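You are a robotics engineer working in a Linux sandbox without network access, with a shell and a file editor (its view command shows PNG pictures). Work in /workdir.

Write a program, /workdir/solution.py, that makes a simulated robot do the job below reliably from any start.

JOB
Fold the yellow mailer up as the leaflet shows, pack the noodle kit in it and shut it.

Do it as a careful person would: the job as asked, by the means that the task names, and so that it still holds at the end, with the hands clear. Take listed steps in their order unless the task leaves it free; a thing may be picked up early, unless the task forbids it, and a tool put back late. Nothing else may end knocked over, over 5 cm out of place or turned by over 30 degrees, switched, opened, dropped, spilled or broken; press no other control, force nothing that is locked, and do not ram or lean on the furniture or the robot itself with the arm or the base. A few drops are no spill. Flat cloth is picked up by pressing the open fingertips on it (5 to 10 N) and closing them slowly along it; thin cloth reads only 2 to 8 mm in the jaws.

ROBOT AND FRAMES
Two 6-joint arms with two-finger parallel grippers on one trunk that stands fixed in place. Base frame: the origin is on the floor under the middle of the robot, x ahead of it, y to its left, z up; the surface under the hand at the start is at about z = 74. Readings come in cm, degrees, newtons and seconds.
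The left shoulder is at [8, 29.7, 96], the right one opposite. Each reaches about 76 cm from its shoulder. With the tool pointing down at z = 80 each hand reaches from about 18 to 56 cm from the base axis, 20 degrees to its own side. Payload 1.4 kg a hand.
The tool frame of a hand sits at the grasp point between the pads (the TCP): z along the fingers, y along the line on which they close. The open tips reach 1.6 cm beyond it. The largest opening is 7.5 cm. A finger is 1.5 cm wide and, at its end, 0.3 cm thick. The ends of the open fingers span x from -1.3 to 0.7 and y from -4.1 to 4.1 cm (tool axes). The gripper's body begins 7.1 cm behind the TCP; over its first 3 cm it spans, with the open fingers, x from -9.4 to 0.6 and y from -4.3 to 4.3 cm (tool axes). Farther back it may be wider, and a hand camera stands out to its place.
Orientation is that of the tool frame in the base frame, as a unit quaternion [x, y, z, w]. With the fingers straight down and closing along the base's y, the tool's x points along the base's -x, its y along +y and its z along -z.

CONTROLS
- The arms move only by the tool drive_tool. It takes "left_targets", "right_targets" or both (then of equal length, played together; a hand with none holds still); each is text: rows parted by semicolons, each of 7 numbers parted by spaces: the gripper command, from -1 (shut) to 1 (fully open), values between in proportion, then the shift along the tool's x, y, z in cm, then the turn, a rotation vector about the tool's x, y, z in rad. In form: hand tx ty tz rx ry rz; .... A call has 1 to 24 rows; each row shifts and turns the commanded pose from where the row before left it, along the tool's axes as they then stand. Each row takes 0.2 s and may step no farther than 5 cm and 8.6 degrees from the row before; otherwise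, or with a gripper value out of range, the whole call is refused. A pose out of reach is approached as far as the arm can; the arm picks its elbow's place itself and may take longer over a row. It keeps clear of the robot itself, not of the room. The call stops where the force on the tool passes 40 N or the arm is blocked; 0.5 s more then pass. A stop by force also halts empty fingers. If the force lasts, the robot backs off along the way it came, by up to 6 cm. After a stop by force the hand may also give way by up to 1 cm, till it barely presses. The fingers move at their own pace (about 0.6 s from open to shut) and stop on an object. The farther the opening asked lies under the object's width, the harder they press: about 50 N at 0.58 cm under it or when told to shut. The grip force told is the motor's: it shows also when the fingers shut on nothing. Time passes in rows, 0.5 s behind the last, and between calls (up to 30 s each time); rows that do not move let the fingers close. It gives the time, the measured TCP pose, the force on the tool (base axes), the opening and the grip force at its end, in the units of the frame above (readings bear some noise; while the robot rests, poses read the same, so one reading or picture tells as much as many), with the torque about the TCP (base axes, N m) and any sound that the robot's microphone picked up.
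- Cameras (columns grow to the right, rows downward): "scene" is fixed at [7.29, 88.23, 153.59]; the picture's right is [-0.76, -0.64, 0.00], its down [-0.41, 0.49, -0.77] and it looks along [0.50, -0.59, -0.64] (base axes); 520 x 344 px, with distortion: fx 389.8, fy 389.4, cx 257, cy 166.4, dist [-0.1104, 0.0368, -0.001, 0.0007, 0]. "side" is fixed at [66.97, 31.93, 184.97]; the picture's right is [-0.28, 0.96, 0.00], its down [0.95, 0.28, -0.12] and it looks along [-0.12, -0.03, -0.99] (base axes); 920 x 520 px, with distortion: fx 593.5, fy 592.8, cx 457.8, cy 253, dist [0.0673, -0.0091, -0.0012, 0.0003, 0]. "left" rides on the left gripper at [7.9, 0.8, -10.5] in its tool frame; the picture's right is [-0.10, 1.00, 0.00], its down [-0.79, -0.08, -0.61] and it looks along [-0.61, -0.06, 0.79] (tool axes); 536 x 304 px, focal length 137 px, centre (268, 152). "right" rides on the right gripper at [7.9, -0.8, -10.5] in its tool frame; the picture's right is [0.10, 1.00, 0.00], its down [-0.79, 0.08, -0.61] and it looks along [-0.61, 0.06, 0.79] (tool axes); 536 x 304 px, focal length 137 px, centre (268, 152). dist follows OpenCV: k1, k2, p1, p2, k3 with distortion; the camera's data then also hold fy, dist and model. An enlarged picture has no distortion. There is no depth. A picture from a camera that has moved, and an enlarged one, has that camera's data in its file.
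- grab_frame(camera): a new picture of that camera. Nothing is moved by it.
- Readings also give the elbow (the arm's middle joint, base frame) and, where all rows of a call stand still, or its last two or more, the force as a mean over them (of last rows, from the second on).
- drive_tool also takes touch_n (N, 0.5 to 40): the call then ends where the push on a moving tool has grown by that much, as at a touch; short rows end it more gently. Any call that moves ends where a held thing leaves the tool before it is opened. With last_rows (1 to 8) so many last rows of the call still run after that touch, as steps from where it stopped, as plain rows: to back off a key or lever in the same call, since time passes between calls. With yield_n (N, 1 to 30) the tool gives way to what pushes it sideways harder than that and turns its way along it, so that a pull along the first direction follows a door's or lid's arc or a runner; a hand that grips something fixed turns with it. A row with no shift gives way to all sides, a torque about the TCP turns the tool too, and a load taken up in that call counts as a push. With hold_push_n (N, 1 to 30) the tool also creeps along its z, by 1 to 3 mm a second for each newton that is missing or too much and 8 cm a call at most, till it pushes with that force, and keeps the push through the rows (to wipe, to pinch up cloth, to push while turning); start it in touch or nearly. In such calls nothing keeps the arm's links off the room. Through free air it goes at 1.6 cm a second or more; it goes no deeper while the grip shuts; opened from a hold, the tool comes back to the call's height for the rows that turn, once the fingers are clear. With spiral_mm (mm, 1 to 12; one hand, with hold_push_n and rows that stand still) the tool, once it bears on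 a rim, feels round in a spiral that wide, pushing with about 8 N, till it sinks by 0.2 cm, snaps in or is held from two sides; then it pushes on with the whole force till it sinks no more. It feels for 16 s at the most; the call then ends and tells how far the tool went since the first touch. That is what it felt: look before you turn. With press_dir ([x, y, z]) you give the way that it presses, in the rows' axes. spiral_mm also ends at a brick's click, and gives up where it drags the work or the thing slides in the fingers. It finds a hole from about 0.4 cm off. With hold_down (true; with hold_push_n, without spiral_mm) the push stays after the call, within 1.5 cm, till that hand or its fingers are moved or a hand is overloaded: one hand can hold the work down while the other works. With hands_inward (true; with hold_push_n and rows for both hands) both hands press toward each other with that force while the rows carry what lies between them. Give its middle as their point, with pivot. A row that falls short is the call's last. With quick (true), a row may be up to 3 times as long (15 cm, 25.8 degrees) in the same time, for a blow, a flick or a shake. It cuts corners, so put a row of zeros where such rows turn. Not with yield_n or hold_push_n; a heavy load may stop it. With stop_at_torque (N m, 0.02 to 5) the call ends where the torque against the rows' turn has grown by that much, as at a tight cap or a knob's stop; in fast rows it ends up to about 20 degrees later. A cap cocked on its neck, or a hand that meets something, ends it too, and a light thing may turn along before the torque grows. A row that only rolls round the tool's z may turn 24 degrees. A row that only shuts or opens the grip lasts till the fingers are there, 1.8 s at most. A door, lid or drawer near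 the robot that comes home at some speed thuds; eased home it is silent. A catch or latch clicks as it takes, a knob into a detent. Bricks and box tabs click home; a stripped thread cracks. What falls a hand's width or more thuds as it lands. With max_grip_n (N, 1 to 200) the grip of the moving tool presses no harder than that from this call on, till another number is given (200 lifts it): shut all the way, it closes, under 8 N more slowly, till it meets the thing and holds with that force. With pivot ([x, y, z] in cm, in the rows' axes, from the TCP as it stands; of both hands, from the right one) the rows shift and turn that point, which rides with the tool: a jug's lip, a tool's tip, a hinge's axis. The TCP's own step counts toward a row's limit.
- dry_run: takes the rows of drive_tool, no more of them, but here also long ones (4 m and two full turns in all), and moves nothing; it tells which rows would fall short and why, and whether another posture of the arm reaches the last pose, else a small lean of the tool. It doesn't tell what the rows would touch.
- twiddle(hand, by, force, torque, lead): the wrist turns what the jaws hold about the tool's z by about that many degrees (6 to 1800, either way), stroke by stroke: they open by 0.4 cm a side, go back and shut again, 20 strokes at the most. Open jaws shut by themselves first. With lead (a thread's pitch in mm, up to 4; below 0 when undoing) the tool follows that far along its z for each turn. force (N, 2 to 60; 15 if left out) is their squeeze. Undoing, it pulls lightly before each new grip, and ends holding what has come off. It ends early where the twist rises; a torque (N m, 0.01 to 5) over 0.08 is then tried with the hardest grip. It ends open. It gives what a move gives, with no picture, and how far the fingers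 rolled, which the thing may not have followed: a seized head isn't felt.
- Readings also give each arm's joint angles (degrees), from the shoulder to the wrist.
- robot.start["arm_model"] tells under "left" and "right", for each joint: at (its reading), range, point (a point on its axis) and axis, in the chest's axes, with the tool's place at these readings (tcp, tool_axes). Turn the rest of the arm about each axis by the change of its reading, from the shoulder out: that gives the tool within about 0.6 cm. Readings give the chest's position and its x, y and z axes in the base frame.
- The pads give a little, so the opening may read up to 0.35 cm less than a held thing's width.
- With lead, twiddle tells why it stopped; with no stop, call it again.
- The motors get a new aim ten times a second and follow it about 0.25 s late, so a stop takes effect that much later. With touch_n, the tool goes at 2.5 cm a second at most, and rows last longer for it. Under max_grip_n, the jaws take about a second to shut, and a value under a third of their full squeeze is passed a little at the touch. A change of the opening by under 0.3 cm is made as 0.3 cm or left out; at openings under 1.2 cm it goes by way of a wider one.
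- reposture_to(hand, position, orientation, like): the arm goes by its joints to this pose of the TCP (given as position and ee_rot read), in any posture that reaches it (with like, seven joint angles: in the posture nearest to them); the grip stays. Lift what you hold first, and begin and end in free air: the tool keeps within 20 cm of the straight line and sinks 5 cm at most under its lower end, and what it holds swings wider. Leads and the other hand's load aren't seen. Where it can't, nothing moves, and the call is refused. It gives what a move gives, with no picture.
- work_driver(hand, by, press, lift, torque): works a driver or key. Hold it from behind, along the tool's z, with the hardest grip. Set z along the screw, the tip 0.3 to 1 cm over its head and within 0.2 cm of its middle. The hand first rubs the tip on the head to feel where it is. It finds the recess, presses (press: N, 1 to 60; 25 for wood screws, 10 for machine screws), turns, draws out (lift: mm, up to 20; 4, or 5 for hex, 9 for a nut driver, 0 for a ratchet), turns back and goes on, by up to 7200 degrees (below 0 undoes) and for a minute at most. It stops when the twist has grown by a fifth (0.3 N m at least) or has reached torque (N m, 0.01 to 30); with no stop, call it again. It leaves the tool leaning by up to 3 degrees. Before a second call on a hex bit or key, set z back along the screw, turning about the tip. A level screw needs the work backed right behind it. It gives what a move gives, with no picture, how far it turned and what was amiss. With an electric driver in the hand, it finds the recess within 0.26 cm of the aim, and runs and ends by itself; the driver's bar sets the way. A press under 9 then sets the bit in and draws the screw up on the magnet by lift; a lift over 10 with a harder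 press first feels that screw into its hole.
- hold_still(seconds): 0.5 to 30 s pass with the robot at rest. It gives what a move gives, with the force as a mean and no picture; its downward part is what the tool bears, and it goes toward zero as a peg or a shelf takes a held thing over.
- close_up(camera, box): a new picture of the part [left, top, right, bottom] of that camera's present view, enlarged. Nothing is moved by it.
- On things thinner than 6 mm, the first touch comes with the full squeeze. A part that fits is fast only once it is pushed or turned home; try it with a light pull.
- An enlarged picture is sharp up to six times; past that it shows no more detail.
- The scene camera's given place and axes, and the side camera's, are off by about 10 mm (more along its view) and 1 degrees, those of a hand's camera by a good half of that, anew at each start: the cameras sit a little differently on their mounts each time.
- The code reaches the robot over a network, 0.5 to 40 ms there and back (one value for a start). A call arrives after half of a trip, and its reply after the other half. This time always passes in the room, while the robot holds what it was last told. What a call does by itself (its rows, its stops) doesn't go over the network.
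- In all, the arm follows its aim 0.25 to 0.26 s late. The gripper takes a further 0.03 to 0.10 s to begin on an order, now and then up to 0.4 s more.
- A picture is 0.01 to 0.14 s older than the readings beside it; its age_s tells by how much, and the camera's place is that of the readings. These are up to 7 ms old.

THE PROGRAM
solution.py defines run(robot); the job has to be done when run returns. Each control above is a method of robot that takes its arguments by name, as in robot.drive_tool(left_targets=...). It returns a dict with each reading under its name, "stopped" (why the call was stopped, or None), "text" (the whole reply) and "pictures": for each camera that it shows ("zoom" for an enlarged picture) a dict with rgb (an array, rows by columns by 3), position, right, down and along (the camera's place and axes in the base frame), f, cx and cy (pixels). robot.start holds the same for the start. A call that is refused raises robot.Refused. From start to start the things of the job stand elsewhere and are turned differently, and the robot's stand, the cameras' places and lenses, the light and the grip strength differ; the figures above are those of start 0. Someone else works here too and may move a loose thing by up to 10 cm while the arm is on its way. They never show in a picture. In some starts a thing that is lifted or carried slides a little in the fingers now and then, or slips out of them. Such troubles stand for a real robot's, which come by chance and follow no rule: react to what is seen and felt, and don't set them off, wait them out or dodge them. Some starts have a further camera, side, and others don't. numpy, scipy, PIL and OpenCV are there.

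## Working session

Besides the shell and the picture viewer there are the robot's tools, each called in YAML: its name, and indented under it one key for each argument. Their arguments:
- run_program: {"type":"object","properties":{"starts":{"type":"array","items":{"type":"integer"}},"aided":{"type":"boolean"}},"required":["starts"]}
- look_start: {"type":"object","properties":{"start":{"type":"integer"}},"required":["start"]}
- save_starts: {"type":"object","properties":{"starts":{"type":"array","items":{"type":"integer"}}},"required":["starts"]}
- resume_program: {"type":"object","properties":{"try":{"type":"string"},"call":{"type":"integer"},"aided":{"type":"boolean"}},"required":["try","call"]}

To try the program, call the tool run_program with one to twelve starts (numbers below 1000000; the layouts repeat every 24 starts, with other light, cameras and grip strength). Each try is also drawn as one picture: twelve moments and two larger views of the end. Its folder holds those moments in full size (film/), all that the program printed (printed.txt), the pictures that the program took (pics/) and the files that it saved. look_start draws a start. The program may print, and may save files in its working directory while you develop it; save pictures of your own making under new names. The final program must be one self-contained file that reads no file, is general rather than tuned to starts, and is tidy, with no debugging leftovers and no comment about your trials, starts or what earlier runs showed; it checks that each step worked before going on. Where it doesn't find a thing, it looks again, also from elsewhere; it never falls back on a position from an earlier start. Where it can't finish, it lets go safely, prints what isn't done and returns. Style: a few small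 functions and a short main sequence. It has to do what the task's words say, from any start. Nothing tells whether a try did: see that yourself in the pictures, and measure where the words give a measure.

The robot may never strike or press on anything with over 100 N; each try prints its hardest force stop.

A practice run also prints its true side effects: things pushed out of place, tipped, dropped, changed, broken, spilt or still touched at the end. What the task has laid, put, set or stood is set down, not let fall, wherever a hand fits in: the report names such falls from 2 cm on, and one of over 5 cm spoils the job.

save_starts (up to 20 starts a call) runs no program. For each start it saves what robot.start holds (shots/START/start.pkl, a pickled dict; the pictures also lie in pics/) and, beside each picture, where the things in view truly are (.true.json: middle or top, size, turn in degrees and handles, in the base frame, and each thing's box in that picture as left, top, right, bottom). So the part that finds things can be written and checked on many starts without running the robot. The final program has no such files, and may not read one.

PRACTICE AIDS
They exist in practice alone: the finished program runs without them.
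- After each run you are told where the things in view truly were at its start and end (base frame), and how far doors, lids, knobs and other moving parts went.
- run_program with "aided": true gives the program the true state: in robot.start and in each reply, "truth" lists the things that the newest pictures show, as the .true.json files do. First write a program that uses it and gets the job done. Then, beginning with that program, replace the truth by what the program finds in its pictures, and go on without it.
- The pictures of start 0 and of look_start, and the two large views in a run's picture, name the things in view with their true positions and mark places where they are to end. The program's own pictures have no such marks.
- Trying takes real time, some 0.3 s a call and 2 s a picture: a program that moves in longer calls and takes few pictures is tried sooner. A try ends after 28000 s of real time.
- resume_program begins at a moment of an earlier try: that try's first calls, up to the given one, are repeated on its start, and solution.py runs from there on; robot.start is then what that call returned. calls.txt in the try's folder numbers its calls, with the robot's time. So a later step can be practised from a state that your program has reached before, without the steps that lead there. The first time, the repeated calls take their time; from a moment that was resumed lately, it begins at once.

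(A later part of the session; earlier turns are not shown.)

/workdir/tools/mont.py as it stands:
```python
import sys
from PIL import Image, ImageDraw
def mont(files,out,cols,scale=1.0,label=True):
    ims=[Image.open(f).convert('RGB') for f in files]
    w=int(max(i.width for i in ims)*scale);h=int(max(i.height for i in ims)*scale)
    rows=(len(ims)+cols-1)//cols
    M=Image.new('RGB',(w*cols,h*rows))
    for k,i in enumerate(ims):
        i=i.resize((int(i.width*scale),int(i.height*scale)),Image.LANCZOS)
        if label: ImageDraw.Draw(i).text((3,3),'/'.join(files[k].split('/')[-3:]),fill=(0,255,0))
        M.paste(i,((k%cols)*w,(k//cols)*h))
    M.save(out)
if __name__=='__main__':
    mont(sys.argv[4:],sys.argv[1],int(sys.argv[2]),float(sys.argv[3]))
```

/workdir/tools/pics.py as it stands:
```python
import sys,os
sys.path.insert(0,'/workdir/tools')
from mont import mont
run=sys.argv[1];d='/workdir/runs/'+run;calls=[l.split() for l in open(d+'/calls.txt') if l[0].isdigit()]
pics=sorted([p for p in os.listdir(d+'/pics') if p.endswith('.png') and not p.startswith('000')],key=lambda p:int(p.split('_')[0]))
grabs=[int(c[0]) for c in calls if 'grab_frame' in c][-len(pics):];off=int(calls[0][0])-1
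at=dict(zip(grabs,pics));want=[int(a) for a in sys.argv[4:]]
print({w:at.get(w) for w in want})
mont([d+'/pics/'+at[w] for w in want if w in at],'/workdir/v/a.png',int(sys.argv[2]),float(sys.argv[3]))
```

```bash
cd /workdir && sed -n '1070,1376p' solution.py
```

```text
        arms.travel({hand: (root.at(15, 10), root.axes(63))}, 13)
        sweep(arms, hand, root, [(9.5, 15, 63), (9.5, 38, 68), (5, 38, 66), (5, 60, 65), (5.2, 80, 62), (8.8, 78, 62)])
        seat_tabs(arms, hand, root, roll_over(arms, hand, root), lambda: arms.clicks > clicks)


# ---- The kit ----

def kit_grip(kit, tilt):
    """The jaws close across the kit; the tool leans toward the kit's own x."""
    return kit.at(0, 0, 1.3), tool_axes(kit.x, tilt * kit.x)


def plan_kit_grip(kit, goal):
    """The kit, named from its better end, and the tool's tilt with which the right hand takes it to a goal; or None."""
    ends = sorted((Frame(*kit.place[:2], kit.yaw + half) for half in (0, 180)), key=lambda end: -end.x @ goal.x)
    for end, tilt in product(ends, (25, 35, 40)):
        way = [kit_grip(end.toward(goal, share), tilt) for share in np.linspace(0, 1, 5)]
        if min(slack('right', pose) for pose in way + [lifted(way[0], 7), lifted(way[-1], 7)]) > 6:
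            return end, tilt
    return None


def draw_kit(arms, kit):
    """Draws a kit that is out of the jaws' reach nearer, by a fingertip on the far side of its nearer end."""
    toward = toward_shoulder('right', kit.place)
    spot = kit.at(4.5 * np.sign(kit.x @ toward), -1.8 * kit.y @ toward, KIT_HEIGHT)
    pose = leaning('right', lambda lean: [(spot + height * UP, tool_axes(np.cross(UP, toward), lean * toward)) for height in (0, 3)], 40)[0]
    arms.gap['right'] = 0
    arms.travel({'right': lifted(pose, 2)}, 8)
    tip, axes = arms.feel_down({'right': lifted(pose, 1)})['right']
    arms.move('right', [loaded('right', (tip + way * toward, axes), -7 * UP) for way in np.arange(0, 10.1, .5)])
    arms.move('right', [arms.pose('right'), lifted(arms.pose('right'), 8)])


def holds_kit(arms):
    return KIT_HEIGHT - .5 < arms.width('right') < KIT_WIDTH + .6


def shut_on_kit(arms, grip):
    """Lowers the open jaws round the kit and shuts them gently. Tells whether they hold it."""
    if not arms.lower('right', grip):
        return False
    arms.move('right', [grip, (*grip, 0), grip, grip], step=2, max_grip_n=12)
    return holds_kit(arms)


def grip_kit(arms, spot, goal):
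    """Finds the kit and takes it in the right hand. Gives its frame and the tool's tilt."""
    for _ in range(6):
        kit = find_kit(arms, spot)
        spot, plan = kit.place, plan_kit_grip(kit, goal)
        if plan is None:
            draw_kit(arms, kit)
            spot = spot + 10 * toward_shoulder('right', spot)
            continue
        grip = kit_grip(*plan)
        arms.gap['right'] = WIDEST
        arms.travel({'right': lifted(grip, 5)}, 10)
        if shut_on_kit(arms, grip):
            return plan
        leave_kit(arms)
    raise Trouble('the noodle kit could not be gripped')


def leave_kit(arms):
    pose = arms.aim('right')
    arms.move('right', [pose, (*lifted(pose, .1), WIDEST), lifted(pose, .1), lifted(pose, 10.5)], step=1.5)


def carry_kit(arms, kit, tilt, goal, height):
    arms.move('right', [lifted(kit_grip(kit.toward(goal, share), tilt), height) for share in np.linspace(0, 1, 5)], step=2)


def set_kit_aside(arms):
    """Clears the table for the blank. The kit is carried just above the table."""
    kit, tilt = grip_kit(arms, vec(50, -15, TABLE_Z), KIT_REST)
    carry_kit(arms, kit, tilt, KIT_REST, .9)
    arms.lower('right', kit_grip(KIT_REST, tilt))
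    leave_kit(arms)


def kit_is_aside(arms):
    return np.linalg.norm(find_kit(arms, KIT_REST.place).place - KIT_REST.place) < 5


def seen_hold(arms, hold):
    """The tool's pose in the frame of the held kit, which may have slid a little in the jaws."""
    guess = combined(arms.pose('right'), relative((np.zeros(3), np.eye(3)), hold))
    kit = holds_kit(arms) and match_kit([take_view(arms, 'right')], guess, (1, 0, 1, 8, 0), .2)
    if not kit or np.linalg.norm(kit[0] - guess[0]) > 3 or kit[1][:, 2] @ guess[1][:, 2] < cos(15):
        raise Trouble('the noodle kit has slipped')
    return relative(arms.pose('right'), kit)


def lower_into_tray(mailer, hold):
    """Takes the held kit in over the right side and down, with an eye on both the kit and the mailer."""
    def held_at(along, height):
        f = mailer.frame
        return combined((f.at(along, -.3, height), turn(f.x, 8) @ f.axes), seen)

    arms, seen = mailer.arms, hold
    for along in (24, -.4, -.4):
        mailer.look(hands=['left'])
        arms.move('right', [lifted(arms.aim('right'), max(0, TABLE_Z + 8 - arms.aim('right')[0][2])), held_at(along, 8.3)], step=2)
        seen = seen_hold(arms, hold)
    if not arms.lower('right', held_at(-.4, 1.5)):
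        raise Trouble('the noodle kit does not go in')
    seen_hold(arms, hold)
    arms.lower('right', held_at(-.4, .3))


def seen_in_tray(mailer):
    """The kit's place in the mailer's frame, if it is seen to lie in the tray."""
    arms, f = mailer.arms, mailer.look()
    for lean in (4, 18):
        arms.travel({'right': (f.at(0, -1.5, 13), tool_axes(f.x, lean * f.x - 10 * f.y))}, OVER_LID)
        kit = match_kit([take_view(arms, 'right')], (f.at(0, -.5), f.axes), (1, 1.5, 1, 8, 6))
        if kit and (np.abs(f.local(kit[0])) < (2.5, 4.5, 1.6)).all():
            return tuple(f.local(kit[0])[:2])
    return None


def centre_kit(mailer):
    """Shifts a kit that lies toward one side of the tray to the middle, so that a wing can pass either end."""
    def grip(along, height):
        kit = Frame(*f.at(along, place[1])[:2], f.yaw)
        return lifted(swung(kit_grip(kit, 25), kit.place, f.x, 8), height)

    arms, place, f = mailer.arms, seen_in_tray(mailer), mailer.frame
    if place and abs(place[0]) > .5:
        arms.move('right', [grip(place[0], 7)])
        if shut_on_kit(arms, grip(place[0], .3)):
            arms.move('right', [grip(place[0], 1.2), grip(0, 1.2)], step=.5)
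            arms.lower('right', grip(0, .3))
        leave_kit(arms)


def pack_kit(mailer):
    arms, f = mailer.arms, bring_home(mailer)
    beside = Frame(*f.at(24, -1)[:2], f.yaw)
    kit, tilt = grip_kit(arms, KIT_REST.place, beside)
    carry_kit(arms, kit, tilt, beside, .9 if np.linalg.norm(kit.place - f.place) > 18 else 8)
    try:
        lower_into_tray(mailer, relative(kit_grip(kit, tilt), (kit.place, kit.axes)))
    except Trouble as trouble:
        arms.travel({'right': lifted(kit_grip(beside, tilt), 8)}, 15 if f.local(arms.aim('right')[0])[0] < 20 else 0)
        arms.lower('right', kit_grip(beside, tilt))
    leave_kit(arms)
    centre_kit(mailer)


def kit_is_packed(mailer):
    place = seen_in_tray(mailer)
    stand_by(mailer.arms)
    return place is not None


# ---- The lid ----

def crease_wings(mailer):
    """Both hands pinch a wing and twist it forward."""
    def grip(hand, wing):
        return wing_grip(f, hand, wing)

    arms, f = mailer.arms, bring_home(mailer)
    arms.gap.update(left=6, right=6)
    arms.travel({hand: lifted(backed(grip(hand, 0), 3), 3) for hand in HANDS}, 19)
    arms.move_both({hand: [grip(hand, 0), (*grip(hand, 0), 0), grip(hand, 0)] for hand in HANDS}, max_grip_n=25)
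    arms.move_both({hand: [lifted(grip(hand, wing), -.3) for wing in range(10, 101, 10)] for hand in HANDS})
    arms.wait(3)
    arms.move_both({hand: [grip(hand, 85), grip(hand, 70), grip(hand, 55), (*grip(hand, 55), 4), backed(grip(hand, 55), 6)] for hand in HANDS})


# A wing is pressed in by rows of (the jaws' place across the lid, the rear fingertip's room behind it, opening).
WING_PRESS = [(17.5, 1.5, 3.2), (13.6, 1.5, 3.5), (12.5, 1.5, 4.6), (11.5, 1.6, 5.4), (10, 1.6, 5.5), (8.5, 1.4, 4.9),
              (6.5, .5, 3.5), (5.2, .3, 3.2), (5.2, .1, 2.7)]


def press_wing(mailer, hand):
    """Folds a wing nearly flat against the lid, so that it springs back to about a right angle."""
    def jaws(x, behind, gap):
        return f.at(x * SIDE[hand], 6.6 + behind - gap / 2, 14.3), tool_axes(SIDE[hand] * f.x, 62 * SIDE[hand] * f.x), gap

    arms = mailer.arms
    with holding_wall(mailer, other(hand)) as f:
        arms.gap[hand] = WING_PRESS[0][2]
        arms.travel({hand: jaws(*WING_PRESS[0])}, 16)
        arms.move(hand, [jaws(*row) for row in WING_PRESS], step=1)
        arms.wait(8)
        arms.move(hand, [jaws(5.2, 1.2, 4.4), jaws(16.5, 1.2, 4.4)], step=2)


def crease_tuck(mailer):
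    def grip(tuck, lid, sink=0.):
        pose = swung((f.at(1, 6.6, 20.9), tool_axes(f.x, 28 * f.x)), f.at(0, 6.6, 19.25), f.x, tuck)
        tip, axes = swung(lifted(pose, -sink), f.at(0, 6.6, 6.3), f.x, lid)
        return tip + trailing, axes

    arms, f, trailing = mailer.arms, bring_home(mailer), 0
    arms.gap['right'] = 6
    arms.travel({'right': backed(grip(15, 0), 5.5)}, OVER_LID)
    arms.move('right', [backed(grip(15, 0), 1)])
    trailing = arms.lag('right')
    shut_on_card(arms, 'right', [grip(15, 0)])
    arms.move('right', [grip(tuck, -tuck / 4.4, 1.2) for tuck in range(30, 111, 10)])
    arms.wait(10)
    arms.move('right', [grip(80, -5, .7), grip(60, 15, .7), grip(60, 5), (*grip(60, 5), 4), backed(grip(60, 5), 6)])


def shut_lid(mailer):
    """Takes the lid's front crease between the fingertips, leads the tuck flap in behind the front wall,
    then presses the lid home with the rear fingertip."""
    def way(angle):
        return cos(angle) * UP - sin(angle) * f.y

    def astride(lid, tuck, spare=0.):
        lean = max(0, lid - 30)
        front = hinge + 12.95 * way(lid) + 3.5 * way(lid + tuck)
        gap = 3.5 * sin(tuck) / cos(lid - lean) + spare
        return front + gap / 2 * way(lean - 90), turn(f.x, lean) @ tool_axes(f.x, 35 * f.x), gap

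    def on_lid(lid, lean=0, gap=WIDEST):
        return hinge + 9.2 * way(lid) - gap / 2 * way(lean - 90), turn(f.x, lean) @ tool_axes(f.x, 35 * f.x), gap

    arms, f = mailer.arms, bring_home(mailer) if mailer.folds.get('lid', 0) < 20 else mailer.frame
    hinge, lid, tuck = f.at(1.5, 6.6, 6.8), mailer.folds.get('lid', 0), mailer.folds['tuck']
    first = astride(lid, tuck, 1.5)
    arms.gap['right'] = first[2]
    arms.travel({'right': backed(first, 2)}, OVER_LID)
    rows = [(lid, tuck, 1.5), (min(lid, 55), max(tuck, 100), .7), (np.clip(lid, 15, 55), 112)]
    for row in rows + [(angle, 120) for angle in (30, 45, 55, 62, 69) if angle >= min(lid, 55)] + [(75, 115)]:
        arms.follow('right', [astride(*row)], step=1, max_grip_n=15)
    arms.follow('right', [on_lid(76, 25, 4.8), on_lid(78)], step=1)
    trailing = arms.lag('right')
    for lid in range(82, 101, 2):
        tip, axes, _ = on_lid(lid)
        arms.move('right', [(tip + trailing, axes)], step=1)
        if lid > 86 and arms.force('right')[2] > 10:
            break
    arms.wait(20)
    arms.move('right', [lifted(arms.aim('right'), 8)], step=1.5)


# ---- The job ----

def attempt(arms, what, step, done, tries=5):
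    """Does a step until it is seen to have worked."""
    for _ in range(tries):
        try:
            step()
        except Trouble as trouble:
            let_go(arms)
        if done():
            return
    raise Trouble(what)


def fold(mailer, step, wanted, others=()):
    """Works on creases until each stands at its wanted angle at least. Others give meanwhile and come to about their angle."""
    def done():
        mailer.look({**{name: least + 12 for name, least in wanted.items()}, **dict(others)})
        return all(mailer.folds[name] > least for name, least in wanted.items())

    attempt(mailer.arms, 'not folded: ' + ', '.join(wanted), step, done)


def lock_side(mailer, hand):
    def done():
        mailer.look({f'{hand} side': 90, f'{hand} rim': 88, f'{hand} liner': 92, 'back': 88})
        return mailer.arms.clicks > clicks

    clicks = mailer.arms.clicks
    attempt(mailer.arms, f'the {hand} side is not locked', partial(roll_side, mailer, hand), done)


def fold_tray(mailer):
    fold(mailer, partial(raise_ends, mailer), {'back': 4, 'front': 12})
    fold(mailer, partial(fold_back_wall, mailer), {'back': 72}, {'lid': 0, 'left back ear': -10, 'right back ear': -10})
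    fold(mailer, partial(fold_front_wall, mailer), {'front': 68})
    for hand in HANDS[::-1]:
        fold(mailer, partial(fold_ears, mailer, hand), {f'{hand} front ear': 72, f'{hand} back ear': 72}, {'back': 80})
    for hand in HANDS:
        fold(mailer, partial(raise_side, mailer, hand), {f'{hand} side': 22}, {'back': 80})
    for hand in HANDS:
        lock_side(mailer, hand)


def fold_lid(mailer):
    fold(mailer, partial(crease_wings, mailer), {'left wing': 38, 'right wing': 38})
    for hand in HANDS[::-1]:
        fold(mailer, partial(press_wing, mailer, hand), {f'{hand} wing': 66})
    fold(mailer, partial(crease_tuck, mailer), {'tuck': 45})
    fold(mailer, partial(shut_lid, mailer), {'lid': 80, 'tuck': 78})


def run(robot):
    arms = Arms(robot)
    try:
        mailer = Mailer(arms, calibrate(arms))
        attempt(arms, 'the noodle kit is in the way', partial(set_kit_aside, arms), partial(kit_is_aside, arms))
        fold_tray(mailer)
        attempt(arms, 'the noodle kit is not packed', partial(pack_kit, mailer), partial(kit_is_packed, mailer))
        fold_lid(mailer)
        print('The noodle kit is packed and the mailer is shut.')
    except Trouble as trouble:
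        let_go(arms)
        print(f'The job is not finished; {trouble}.')
```

```bash
cd /workdir && python3 tools/pics.py 152_start69 4 0.75 433 435 441 443 450 453 456 458 464 465 467 468 476 477 478 484 486 493 496 499 501 505 506 507
```

```text
{433: '473_scene.png', 435: '475_right.png', 441: '481_scene.png', 443: '483_right.png', 450: '490_right.png', 453: '493_scene.png', 456: '496_right.png', 458: '498_right.png', 464: '504_scene.png', 465: '505_left.png', 467: '507_right.png', 468: '508_scene.png', 476: '516_scene.png', 477: '517_left.png', 478: '518_right.png', 484: '524_scene.png', 486: '526_right.png', 493: '533_right.png', 496: '536_scene.png', 499: '539_right.png', 501: '541_right.png', 505: '545_scene.png', 506: '546_left.png', 507: '547_right.png'}
```

View /workdir/v/a.png

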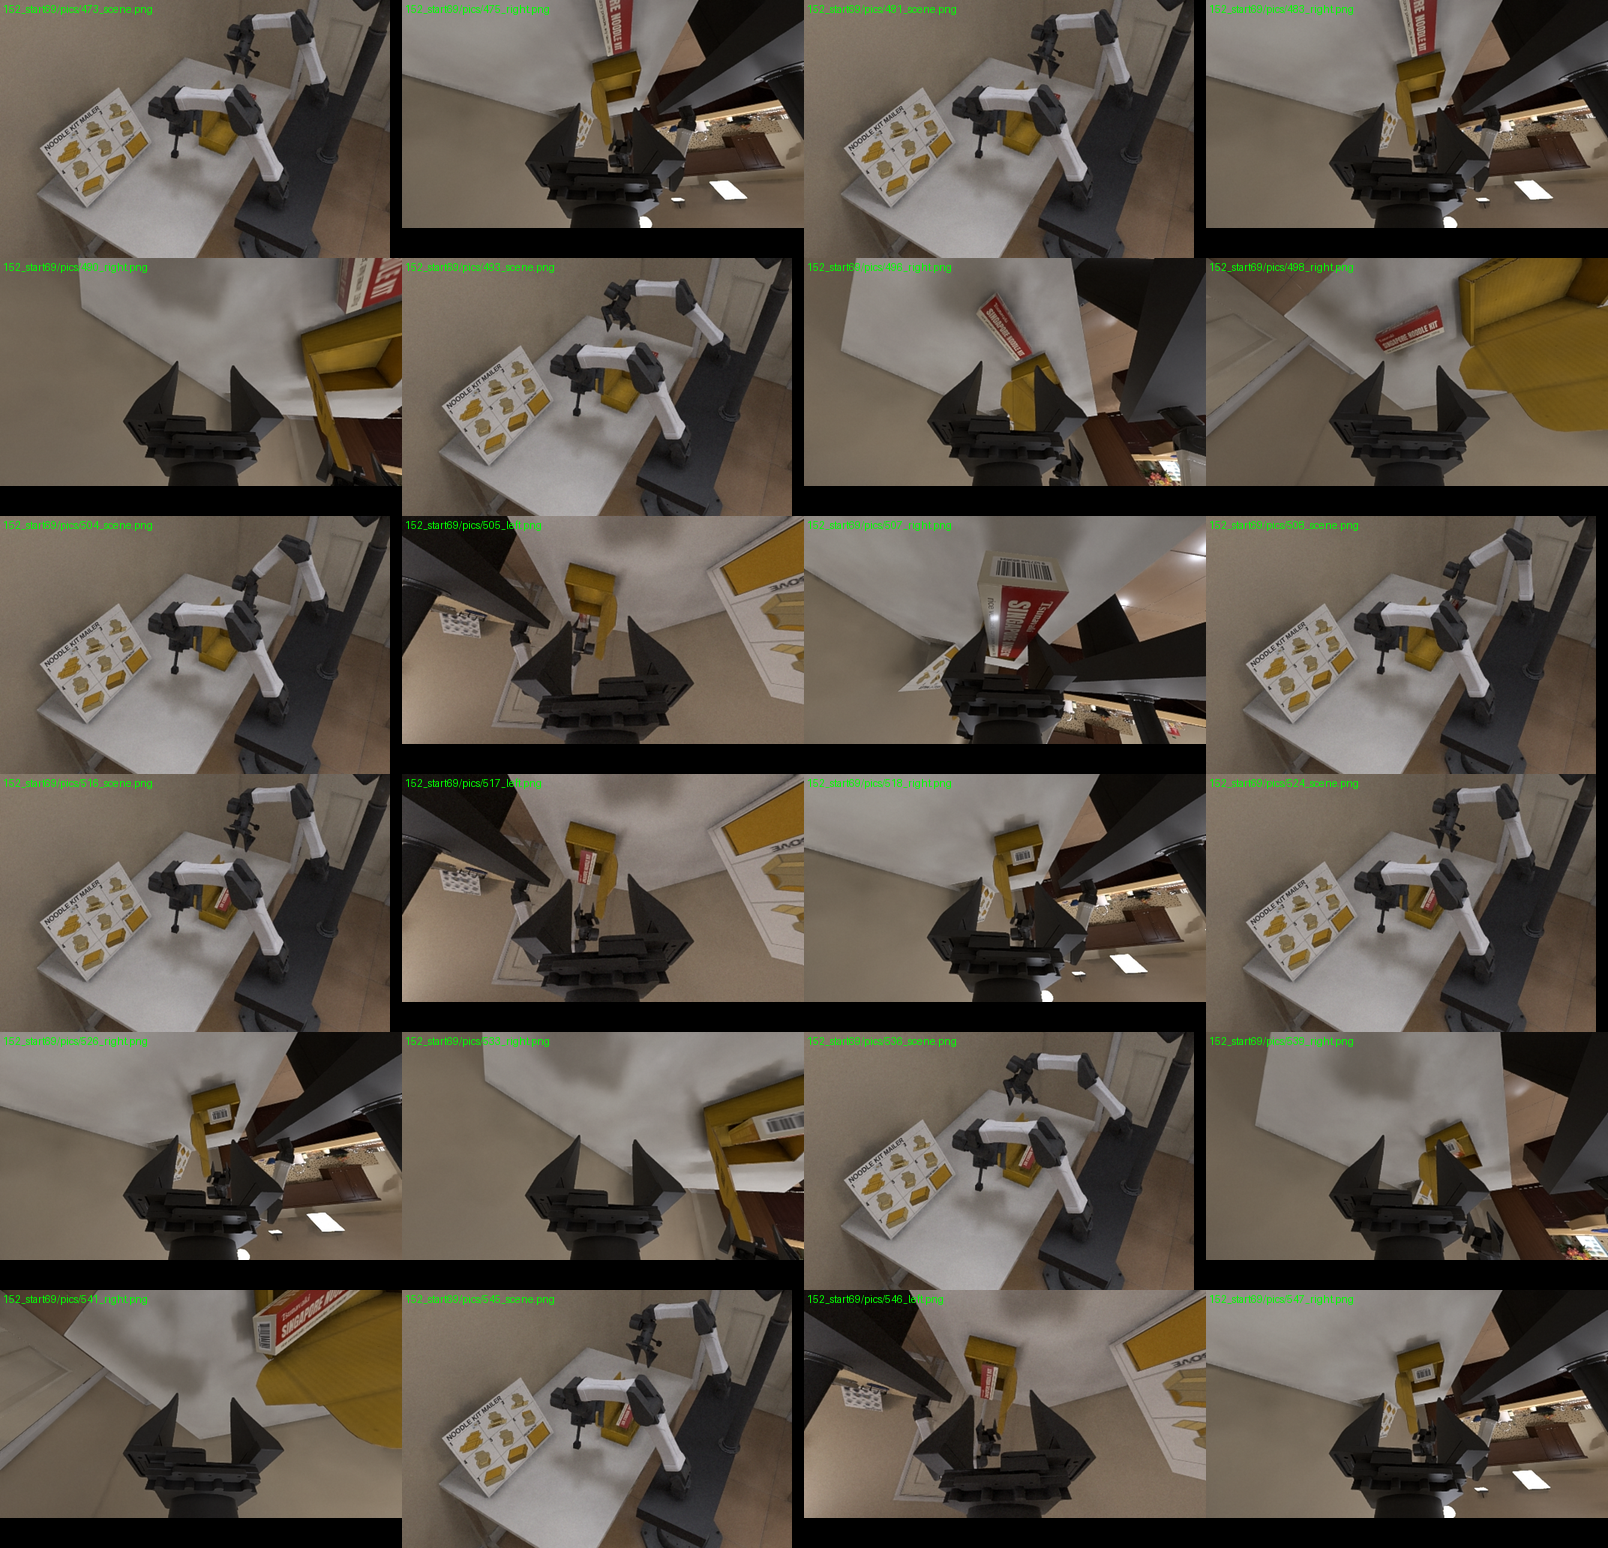

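```bash
cd /workdir && python3 tools/pics.py 152_start69 4 0.75 509 511 514 520 522 526 528 533 535 541 543 545 547 558 560 && sed -n '560,600p' runs/152_start69/calls.txt | tr '\n' ';'; sed -n '179,343p' solution.py; sed -n '670,735p' solution.py
```

```text
{509: '549_right.png', 511: '551_right.png', 514: '554_right.png', 520: '560_right.png', 522: '562_right.png', 526: '566_right.png', 528: '568_right.png', 533: '573_right.png', 535: '575_right.png', 541: '581_right.png', 543: '583_right.png', 545: '585_right.png', 547: '588_right.png', 558: '599_right.png', 560: '601_right.png'}
560 1185.5 s grab_frame;561 1189.8 s drive_tool;562 1191.2 s drive_tool;563 1193.8 s drive_tool;564 1199.3 s drive_tool;565 1201.0 s drive_tool;566 1201.1 s grab_frame;567 1205.6 s drive_tool;568 1205.7 s grab_frame;569 1208.6 s drive_tool;570 1210.0 s drive_tool;571 1212.6 s drive_tool;572 1218.2 s drive_tool;573 1218.2 s grab_frame;574 1222.9 s drive_tool;575 1222.9 s grab_frame;576 1233.6 s drive_tool;577 1234.5 s drive_tool;578 1235.4 s drive_tool;579 1236.1 s drive_tool;580 1236.8 s drive_tool;581 1237.6 s drive_tool;582 1238.3 s drive_tool;583 1239.1 s drive_tool;584 1244.0 s drive_tool;585 1245.4 s drive_tool;586 1247.7 s drive_tool;587 1252.3 s drive_tool;588 1252.3 s grab_frame;589 1252.4 s grab_frame;590 1252.5 s grab_frame;591 1259.7 s drive_tool;592 1259.8 s grab_frame;593 1265.9 s drive_tool;594 1271.9 s drive_tool;595 1276.9 s drive_tool;596 1279.7 s drive_tool;597 1280.6 s drive_tool;598 1280.7 s grab_frame;599 1280.7 s grab_frame;600 1283.7 s drive_tool;def in_rows(starts, paths, step):
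    """Cuts the hands' paths into rows of (fingertips, orientation, opening), leg by leg together."""
    rows = {hand: [starts[hand]] for hand in paths}
    for leg in range(max(map(len, paths.values()))):
        ends = {hand: (rows[hand][-1], (*path[min(leg, len(path) - 1)], rows[hand][-1][2])) for hand, path in paths.items()}
        count = int(np.ceil(max(max(np.linalg.norm(b[0] - a[0]) / step, 1, abs(b[2] - a[2]) / step,
                                    np.linalg.norm(turn_between(a[1], b[1])) / .11) for a, b in ends.values())))
        for hand, (a, b) in ends.items():
            rows[hand] += [(*nearest_reach(hand, blend(a, b, share)), a[2] + share * (b[2] - a[2]))
                           for share in np.arange(1, count + 1) / count]
    return rows


class Arms:
    """Both arms, driven to true poses once their errors are known."""

    def __init__(self, robot):
        self.robot, self.reply, self.clicks = robot, robot.start, 0
        self.errors = {name: np.zeros(15) for name in (*HANDS, 'scene')}
        self.command = {hand: self.reading(hand) for hand in HANDS}
        self.gap = {hand: WIDEST if self.width(hand) > 4 else 0. for hand in HANDS}

    def call(self, control, **arguments):
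        try:
            reply = getattr(self.robot, control)(**arguments)
        except self.robot.Refused as refusal:
            raise Trouble(f'the robot refused: {refusal}') from refusal
        self.clicks += sum(line.count('click') for line in reply['text'].splitlines() if 'heard' in line)
        if 'left_position' in reply:
            self.reply = reply
            if reply['stopped']:
                self.command = {hand: self.reading(hand) for hand in HANDS}
        return reply

    def reading(self, hand):
        axes = Rotation.from_quat(self.reply[hand + '_ee_rot']).as_matrix()
        return self.reply[hand + '_position'] + axes @ TCP_TO_TIP, axes

    def pose(self, hand):
        return corrected(hand, self.reading(hand), self.errors[hand])

    def aim(self, hand):
        return corrected(hand, self.command[hand], self.errors[hand])

    def lag(self, hand):
        """How far the fingertips are kept from their aim."""
        return self.aim(hand)[0] - self.pose(hand)[0]

    def force(self, hand):
        return vec(*self.reply[hand + '_ft_force'])

    def width(self, hand):
        return self.reply[hand + '_gripper_width']

    def wait(self, seconds):
        self.call('hold_still', seconds=seconds)

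    def move(self, hand, poses, step=3., **options):
        self.move_both({hand: poses}, step, **options)

    def push(self, hand, poses, step, **options):
        """Moves from pose to pose against no more than card's spring."""
        for pose in poses:
            self.move(hand, [pose], step, **options)
            if np.linalg.norm(self.lag(hand)) > 2.2:
                raise Trouble('a hand got caught')

    def follow(self, hand, poses, step, **options):
        """Pushes so, but aims beyond each pose by as much as the soft arm trailed at the one before."""
        for pose in poses:
            self.push(hand, [(pose[0] + np.clip(self.lag(hand), -1.3, 1.3), *pose[1:])], step, **options)

    def lower(self, hand, pose):
        """Goes to a pose slowly. Tells whether it got there before it touched something."""
        with suppress(Trouble):
            self.move(hand, [pose], step=.5, touch_n=12)
            return True
        return False

    def move_both(self, paths, step=3., **options):
        """Drives each hand through its poses; a third entry of a pose is the jaws' opening."""
        if any(pose[0][2] < TABLE_Z + 2 and slack(hand, pose) < -4 for hand, path in paths.items() for pose in path):
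            raise Trouble('a place on the table is out of reach')
        self.drive({hand: [(*for_motors(hand, pose, self.errors[hand]), *pose[2:]) for pose in path]
                    for hand, path in paths.items()}, step, options)

    def drive(self, paths, step, options):
        rows = in_rows({hand: (*self.command[hand], self.gap[hand]) for hand in paths}, paths, step)
        total = min(map(len, rows.values())) - 1
        for first in range(0, total, 24):
            last = min(total, first + 24)
            targets = {hand + '_targets': ';'.join(row_text(*rows[hand][k:k + 2]) for k in range(first, last)) for hand in paths}
            wanted = {**self.command, **{hand: rows[hand][last][:2] for hand in paths}}
            reply = self.call('drive_tool', **targets, **options)
            self.gap.update({hand: rows[hand][last][2] for hand in paths})
            if reply['stopped']:
                if 'left the tool' not in reply['stopped']:
                    raise Trouble('a hand met something: ' + reply['stopped'])
                row = re.search(r'row (\d+)', reply['stopped'])
                row = first + int(row[1]) if row else last
                return self.drive({hand: rows[hand][row:] if hand in paths else [wanted[hand]] for hand in HANDS}, step, options)
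            self.command = wanted
            short = re.search(r'out of reach.*?row (\d+).*?short by ([\d.]+) cm', reply['text'])
            if short:
                for hand in paths:
                    self.command_afresh(hand)
                if float(short[2]) > 2:
                    raise Trouble('a place is out of reach')
                rest = {hand: rows[hand][first + int(short[1]) + 1:] for hand in paths}
                return self.drive(rest, step, options) if all(rest.values()) else None

    def command_afresh(self, hand):
        """Makes the command known again after a call that ended elsewhere than it was told."""
        self.command[hand] = self.reading(hand)
        with suppress(Trouble):
            self.call('reposture_to', hand=hand, position=list(self.reply[hand + '_position']),
                      orientation=list(self.reply[hand + '_ee_rot']), like=list(self.reply[hand + '_joint angles']))

    def route(self, hand, pose, height):
        """Poses that lead up to a height, across by the joints, and down to a pose."""
        ends = [nearest_reach(hand, (vec(*tip[:2], max(tip[2], TABLE_Z + height)), axes)) for tip, axes in (self.aim(hand), pose[:2])]
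        first, last = (joints(hand, end) for end in ends)
        across = [forward(hand, first + share * (last - first))[0] for share in np.linspace(0, 1, 7)]
        return [(vec(*tip[:2], max(tip[2], TABLE_Z + height)), axes) for tip, axes in across] + [pose]

    def travel(self, poses, height=10.):
        self.move_both({hand: self.route(hand, pose, height) for hand, pose in poses.items()}, step=4.)

    def feel_down(self, poses):
        """Lowers hands from about a centimetre above a surface until they touch it. Gives the poses of touch."""
        self.move_both({hand: [pose] for hand, pose in poses.items()}, step=1.5)
        free = {hand: self.force(hand) for hand in poses}
        touch = {}
        for depth in np.arange(.3, 3.1, .3):
            self.move_both({hand: [lifted(pose, -depth)] for hand, pose in poses.items() if hand not in touch})
            for hand in set(poses) - set(touch):
                if (self.force(hand) - free[hand])[2] > 3.5:
                    touch[hand] = (vec(*poses[hand][0][:2], self.pose(hand)[0][2]), poses[hand][1])
            if len(touch) == len(poses):
                return touch
        raise Trouble('there was nothing to touch under the hand')


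class Frame:
    """Where a thing lies on the table. The mailer's x runs along its base and its y toward the lid."""

    def __init__(self, x, y, yaw):
        self.place, self.yaw, self.axes = vec(x, y, TABLE_Z), yaw, turn(UP, yaw)
        self.x, self.y = self.axes[:, 0], self.axes[:, 1]

    def at(self, x, y, z=0.):
        return self.place + self.axes @ vec(x, y, z)

    def local(self, point):
        return (point - self.place) @ self.axes

    def carry(self, faces):
        return [face @ self.axes.T + self.place for face in faces]

    def toward(self, goal, share):
        return Frame(*(self.place + share * (goal.place - self.place))[:2], self.yaw + share * wrap(goal.yaw - self.yaw))


# ---- What the things look like ----

        values, share = fit(views, 'yellow', lambda v: Frame(*v[:3]).carry(mailer_faces(dict(zip(folds, v[3:])))),
                            (*place, *folds.values()), (1, 1, 3) + (2,) * len(folds), (7, 4, 3))
        if share > .7:
            self.frame, self.folds = Frame(*values[:3]), dict(zip(folds, values[3:]))
        return share > .7


def match_kit(views, guess, steps, least=.35):
    """The kit's pose, if the views show the least share of its red top near a guess.
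    The guess is shifted, pitched and turned by about the given steps."""
    def pose(values):
        return combined(guess, (values[:3], rotation(np.radians((0, *values[3:])))))

    def faces(values, half):
        place, axes = combined(pose(values), (np.zeros(3), turn(UP, half)))
        return [face @ axes.T + place for face in kit_faces()]

    def likeness(values, half):
        *red, stripe = faces(values, half)
        return cover(views, 'red', red) + cover(views, 'stripe', [stripe])

    fits = [(climb(partial(likeness, half=half), np.zeros(5), steps), half) for half in (0, 180)]
    values, half = max(fits, key=lambda found: likeness(*found))
    top = faces(values, half)[:1]
    area = sum((view.drawn(top, 'red') & view.plain).sum() for view in views)
    return pose(values) if cover(views, 'red', top) > 100 + least * area else None


def look_at_kit(arms, spot):
    """Looks at a place from two sides with the right hand."""
    views = []
    for swing, height in (40, OVER_LID), (-40, 12):
        side = turn(UP, swing) @ toward_shoulder('right', spot)
        poses_at = lambda lean: [backed((spot + 2 * UP, tool_axes(side, 12 * side + lean * toward_shoulder('right', spot))), 16)]
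        arms.travel({'right': leaning('right', poses_at)[0]}, height)
        views.append(take_view(arms, 'right'))
    return views


def spot_kit(views, middle, span):
    """The kit's frame, if the views show it lying within a span of a place."""
    near = search(views, 'red', kit_faces()[:1], *(at + np.arange(-span, span, 1.5) for at in middle[:2]), range(0, 180, 12))
    kit = match_kit(views, (near.at(0, KIT_STRIPE * KIT_WIDTH / 2), near.axes), (2, 2, 0, 0, 10))
    return kit and Frame(*kit[0][:2], np.degrees(np.arctan2(kit[1][1, 0], kit[1][0, 0])))


def find_kit(arms, spot):
    """Finds the kit from close by: near the place where it should be, or else anywhere on the table."""
    for place in (spot, vec(45, -25, TABLE_Z), vec(65, -22, TABLE_Z), vec(38, -5, TABLE_Z)):
        views = look_at_kit(arms, place)
        kit = spot_kit(views, place, 15) or spot_kit(views + [take_view(arms, 'scene'), take_view(arms, 'left')], (52, -10), 33)
        for _ in range(3):
            if kit is None:
                break
            if np.linalg.norm(kit.place - place) < 6:
                return kit
            place = kit.place
            kit = spot_kit(look_at_kit(arms, place), place, 15)
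    raise Trouble('the noodle kit was not found')


# ---- Holding and moving ----

FLAT_HOME, HOME, KIT_REST = Frame(41, 1, 2), Frame(42, 0, -90), Frame(67, -25, 185)
```

View /workdir/v/a.png

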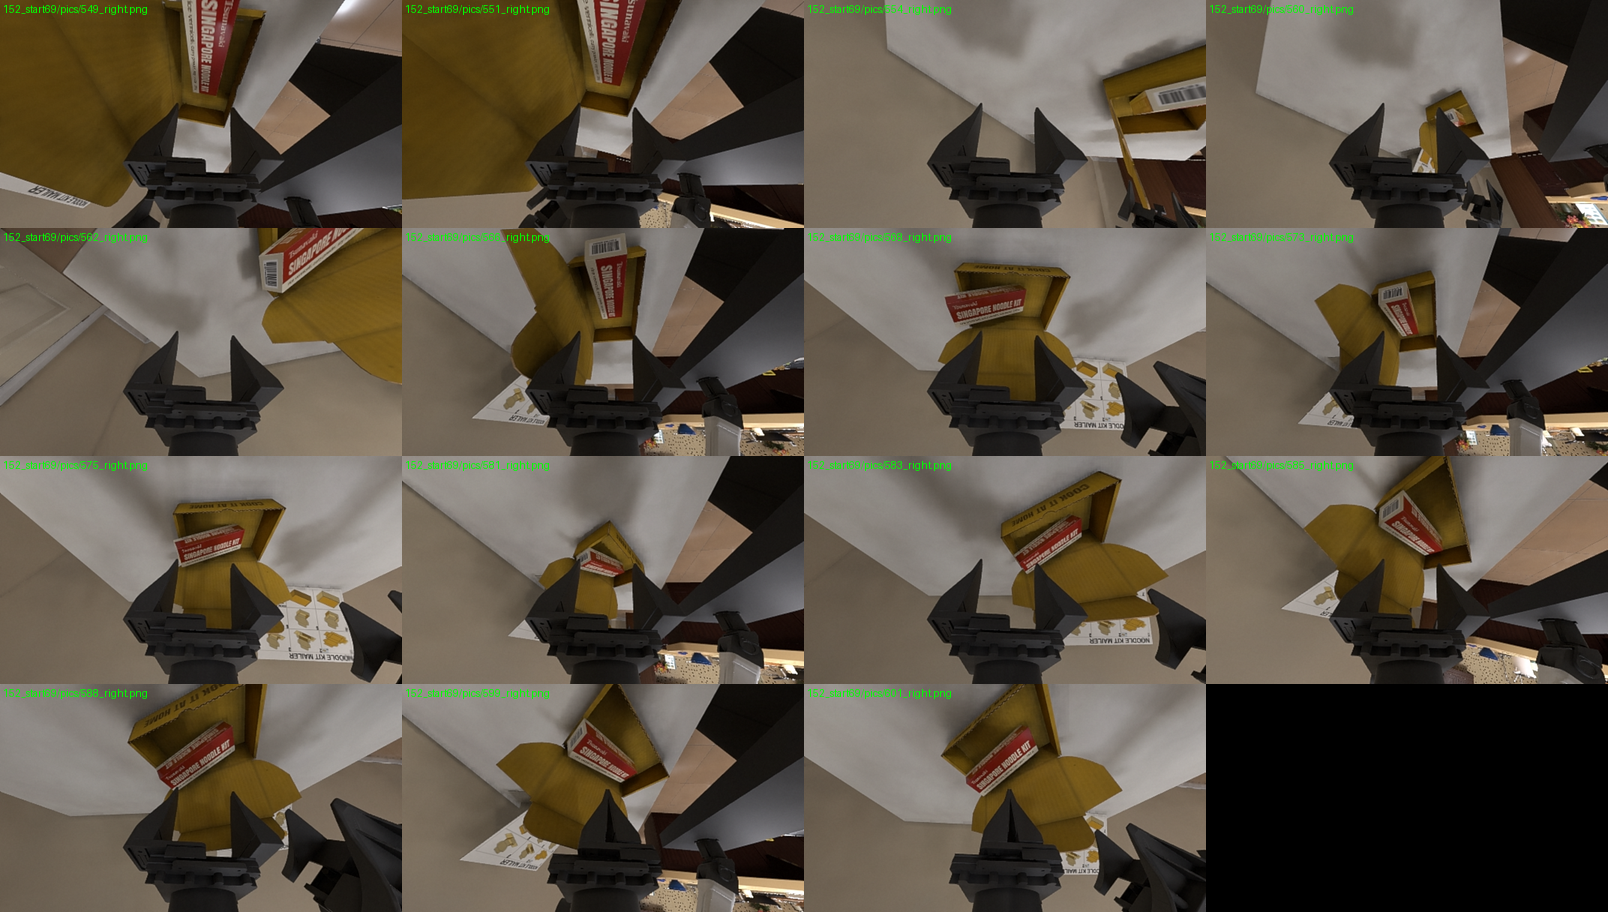

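```bash
cd /workdir && cat mk.sh final.sh; cat src/dev.py; cat exp.py 2>/dev/null | head -60; ls exps* 2>/dev/null | head; ls
```

```text
#!/bin/bash
# usage: mk.sh [UNTIL] [trydir:afterstage ...]   (resumes at the stage that follows afterstage)
cd /workdir; cat src/motion.py src/frame.py src/vision.py src/looks.py src/steps.py src/dev.py exp.py > solution.py
echo "UNTIL='$1'" >> solution.py; shift
python3 - "$@" >> solution.py <<'PY'
import sys,glob,re,base64,os
R={}
for arg in sys.argv[1:]:
    run,after=arg.split(':')
    for d in sorted(glob.glob(f'runs/{run}*')):
        n=len([l for l in open(d+'/calls.txt') if l[0].isdigit()]) ;log=open(d+'/log.txt').read()
        for m in re.finditer(r'== %s @(\d+) t=(\d+)'%after,log):
            R[int(m[2])]=after,base64.b64encode(open(f'{d}/cp{m[1]}.pkl','rb').read()).decode()
            c=[l.split() for l in open(d+'/calls.txt') if l[0].isdigit()]
            base=re.search(r'^BASE (\d+)',log,re.M)
            near=[x[0] for x in c if abs(float(x[1])-int(m[2]))<.6]
            print(d,after,'rel',m[1],'t',m[2],'calls at that time',near,file=sys.stderr)
print(f'RESUME={R!r}')
PY
python3 -m py_compile solution.py
#!/bin/bash
cd /workdir; cat src/motion.py src/frame.py src/vision.py src/looks.py src/steps.py | grep -v '#dev' > solution.py; python3 -m py_compile solution.py; wc -l solution.py


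np.set_printoptions(precision=2,suppress=True,linewidth=200)
import pickle
_LOG=open('log.txt','w')
def note(*a):
    _LOG.write(' '.join(('%.2f'%x if isinstance(x,float) else str(x)) for x in a)+'\n');_LOG.flush()
VERBOSE=False;TRUTH={};NCALL=[0];QUIET=False
NAMES={'front wall':'front','back wall':'back','tuck flap':'tuck','lid wing':'wing','outer wall':'side','wall top':'rim','inner wall':'liner'}
def myname(n):
    n=n.replace('yellow mailer ','')
    for a,b in NAMES.items(): n=n.replace(a,b)
    return n
def ab(n): return ''.join(w[0].upper() for w in n.split()[:-1])+n.split()[-1][:2]
_call=Arms.call
def _dcall(self,control,**k):
    r=_call(self,control,**k);NCALL[0]+=1
    for t in r.get('truth',[]) or []: TRUTH[myname(t['name'])]=dict(t,at=NCALL[0])
    extra=[l for l in r['text'].split('\n') if not l.startswith(('stops so','stopped in','time','left_','right_','chest','left joints','right joints'))]
    if control in('grab_frame','close_up') and 'heard' in r['text']: note('  !heard in picture',r['text'])
    if control not in('grab_frame','close_up') and (extra or r['stopped']): note('  !#%d'%NCALL[0],r['stopped'] or '',*extra)
    for h in HANDS:
        if control=='drive_tool' and h+'_targets' in k:
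            q=np.array(r[h+'_joint angles']);mine=np.degrees(joints(h,self.reading(h)))
            if abs(q[3]-mine[2])>6 or q[3]<30 or VERBOSE=='q': note('  !posture #%d'%NCALL[0],h,q,mine.round())
    return r
QOFF=0
Arms.call=_dcall
def true_frame():
    m=TRUTH['yellow mailer'];return Frame(m['centre'][0],m['centre'][1],m['yaw'])
LAST={};SIDECAM=[True]
def angles(arms,tag='',cam='side',hands=(),full=False):
    if QUIET or 'truth' not in arms.robot.start: return note(f'#{NCALL[0]} {tag}',*['%s w%.2f'%(h[0],arms.width(h)) for h in hands])
    if cam=='side' and SIDECAM[0]:
        try: r=arms.call('grab_frame',camera=cam)
        except Trouble: SIDECAM[0]=False
    if cam!='side' or not SIDECAM[0]: r=arms.call('grab_frame',camera='scene' if cam=='side' else cam)
    m=TRUTH['yellow mailer']
    now={ab(myname(t['name'])):t['now'] for t in r['truth'] if 'now' in t}
    M=(*m['centre'][:2],m['yaw'],m['tilt']);txt=''
    if 'M' not in LAST or np.abs(np.subtract(M,LAST['M'])).max()>.25 or full: txt='M(%.1f %.1f %d %d) '%M;LAST['M']=M
    for k in sorted(now):
        if abs(now[k]-LAST.get(k,0))>1.5 or (full and abs(now[k])>1.5): txt+=f'{k}={now[k]:.0f} ';LAST[k]=now[k]
    note(f'#{NCALL[0]} {tag}:',txt,*[state(arms,h) for h in hands])
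    return true_frame()
def state(arms,h):
    f=true_frame();p=arms.pose(h)[0];s=lambda v,n=1:'('+' '.join('%.*f'%(n,x) for x in v)+')'
    return '| %s%s lag%s F%s'%(h[0],s(f.local(p)),s(arms.lag(h)@f.axes),s(f.axes.T@arms.force(h),0))+(' w%.2f'%arms.width(h) if arms.width(h)>.01 else '')
def compare(arms,v,folds,share):
    est=dict(zip(folds,v[3:]))
    if 'yellow mailer' not in TRUTH: return note(f'#{NCALL[0]} LOOK %.2f (%.1f %.1f %.0f)'%(share,*v[:3]),*['%s=%.0f'%(ab(n),a) for n,a in est.items()])
    f=true_frame();m=TRUTH['yellow mailer'];old=lambda t:'?' if t['at']<NCALL[0]-3 else ''
    note(f'#{NCALL[0]} LOOK %.2f (%.1f %.1f %.0f) err(%.1f %.1f %.1f)%s'%(share,*v[:3],*(v[:2]-f.place[:2]),wrap(v[2]-f.yaw),old(m)),
         *['%s=%.0f/%.0f%s'%(ab(n),est.get(n,0),t['now'],old(t)) for n,t in sorted(TRUTH.items()) if 'now' in t and (abs(est.get(n,0)-t['now'])>4 or abs(t['now']-LAST.get('L'+n,0))>3)])
    for n,t in TRUTH.items():
        if 'now' in t: LAST['L'+n]=t['now']
CHEAT=False
def keep(m,views,expected):
    if 'yellow mailer' in TRUTH:
        f=true_frame();pickle.dump(dict(views=[(v.name,v.picture,v.reading) for v in views],errors=m.arms.errors,frame=(*m.frame.place[:2],m.frame.yaw),folds=m.folds,expected=expected,
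            true=(*f.place[:2],f.yaw),now={n:(t['now'],NCALL[0]-t['at']) for n,t in TRUTH.items() if 'now' in t}),open(f'look{NCALL[0]}.pkl','wb'))
def compare_kit(pose,v,score,area,margin):
    k=TRUTH.get('noodle kit');c=pose[0]+1.9*pose[1][:,2];yaw=np.degrees(np.arctan2(pose[1][1,0],pose[1][0,0]))
    note(f'#{NCALL[0]} KIT',c.round(1),round(yaw),'fit',v.round(1),'score %d/%d'%(score,area),*(['err',(c-k['centre']).round(1),round(wrap(2*(yaw-k['yaw']))/2),'tilt',k.get('tilt')] if k else []))
_move=Arms.move_both
def _dmove(self,paths,*a,**k):
    for h,p in paths.items():
        s=[slack(h,x) if x[0][2]<TABLE_Z+25 else 99 for x in p];i=int(np.argmin(s))
        if s[i]<1: note('  !slack #%d'%NCALL[0],h,'%d/%d'%(i,len(p)),round(s[i]),np.degrees(joints(h,p[i])).round(),p[i][0].round())
    return _move(self,paths,*a,**k)
Arms.move_both=_dmove
def sync(arms):
    for h in HANDS: arms.command_afresh(h)
def peek(arms,cam,point,half=24):
    p=arms.call('grab_frame',camera=cam)['pictures'][cam];d=point-vec(*p['position'])
    u=p['cx']+p['f']*(d@p['right'])/(d@p['along']);v=p['cy']+p['f']*(d@p['down'])/(d@p['along'])
    return arms.call('close_up',camera=cam,box=[int(u-half*1.5),int(v-half),int(u+half*1.5),int(v+half)])
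def true_kit(arms,cam='right'):
    if 'truth' not in arms.robot.start: return
    _=arms.call('grab_frame',camera=cam);m=TRUTH['noodle kit'];k=Frame(m['centre'][0],m['centre'][1],m['yaw'])
    note('kit',m['centre'],m['yaw'],m.get('tilt'),'seen' if m['at']==NCALL[0] else 'STALE','local',true_frame().local(k.place),wrap(2*(k.yaw-true_frame().yaw))/2);return k
def checkpoint(mailer,tag):
    """Saves what a resumed run needs."""
    a=mailer.arms;note(f'== {tag} @{NCALL[0]} t={a.reply["time"]:.0f}')
    pickle.dump((a.errors,a.command,a.gap,(*mailer.frame.place[:2],mailer.frame.yaw),mailer.folds),open(f'cp{NCALL[0]}.pkl','wb'))
def restore(robot,table):
    import base64
    after,b64=table[min(table,key=lambda t:abs(t-robot.start['time']))]
    errors,command,gap,f,folds=pickle.loads(base64.b64decode(b64))
    arms=Arms(robot);arms.errors,arms.command,arms.gap=errors,command,gap;m=Mailer(arms,Frame(*f));m.folds=folds;return m,after
TAGS=['calibrated','aside','raise','back','front','right ears','left ears','left up','right up','left side','right side','pack','wings','right wing','left wing','tuck','shut']
ST={'i':0,'from':0,'depth':0};_attempt,_calibrate,_run=attempt,calibrate,run
class Enough(Exception): pass
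def calibrate(arms):
    if not RESUME: return _calibrate(arms)
    m,after=restore(arms.robot,RESUME);arms.errors,arms.command,arms.gap=m.arms.errors,m.arms.command,m.arms.gap
    ST['folds']=m.folds;ST['from']=TAGS.index({'place':'aside'}.get(after,after));return m.frame
def resumed(m):
    m.folds=ST.get('folds',{});ST['m']=m
    if not RESUME: checkpoint(m,'calibrated')
    if 'experiment' in globals(): experiment(m);raise Enough
    return m
def attempt(arms,what,step,done,tries=5):
    if ST['depth']: return _attempt(arms,what,step,done,tries)
    ST['i']+=1
    if ST['i']<=ST['from']: return
    ST['depth']=1;_attempt(arms,what,step,done,TRIES or tries);ST['depth']=0
    checkpoint(ST['m'],TAGS[ST['i']])
    if TAGS[ST['i']]==UNTIL: raise Enough
def run(robot):
    try: _run(robot)
    except Enough: pass
    except Exception:
        import traceback;note(traceback.format_exc())
TRIES=4
__pycache__
exp.py
exp_chain.py
exp_keep.py
final.sh
log.txt
mk.sh
pics
runs
shots
solution.py
src
src_133
src_140
src_145
src_146
src_148
src_150
start0
t.py
tools
v
```

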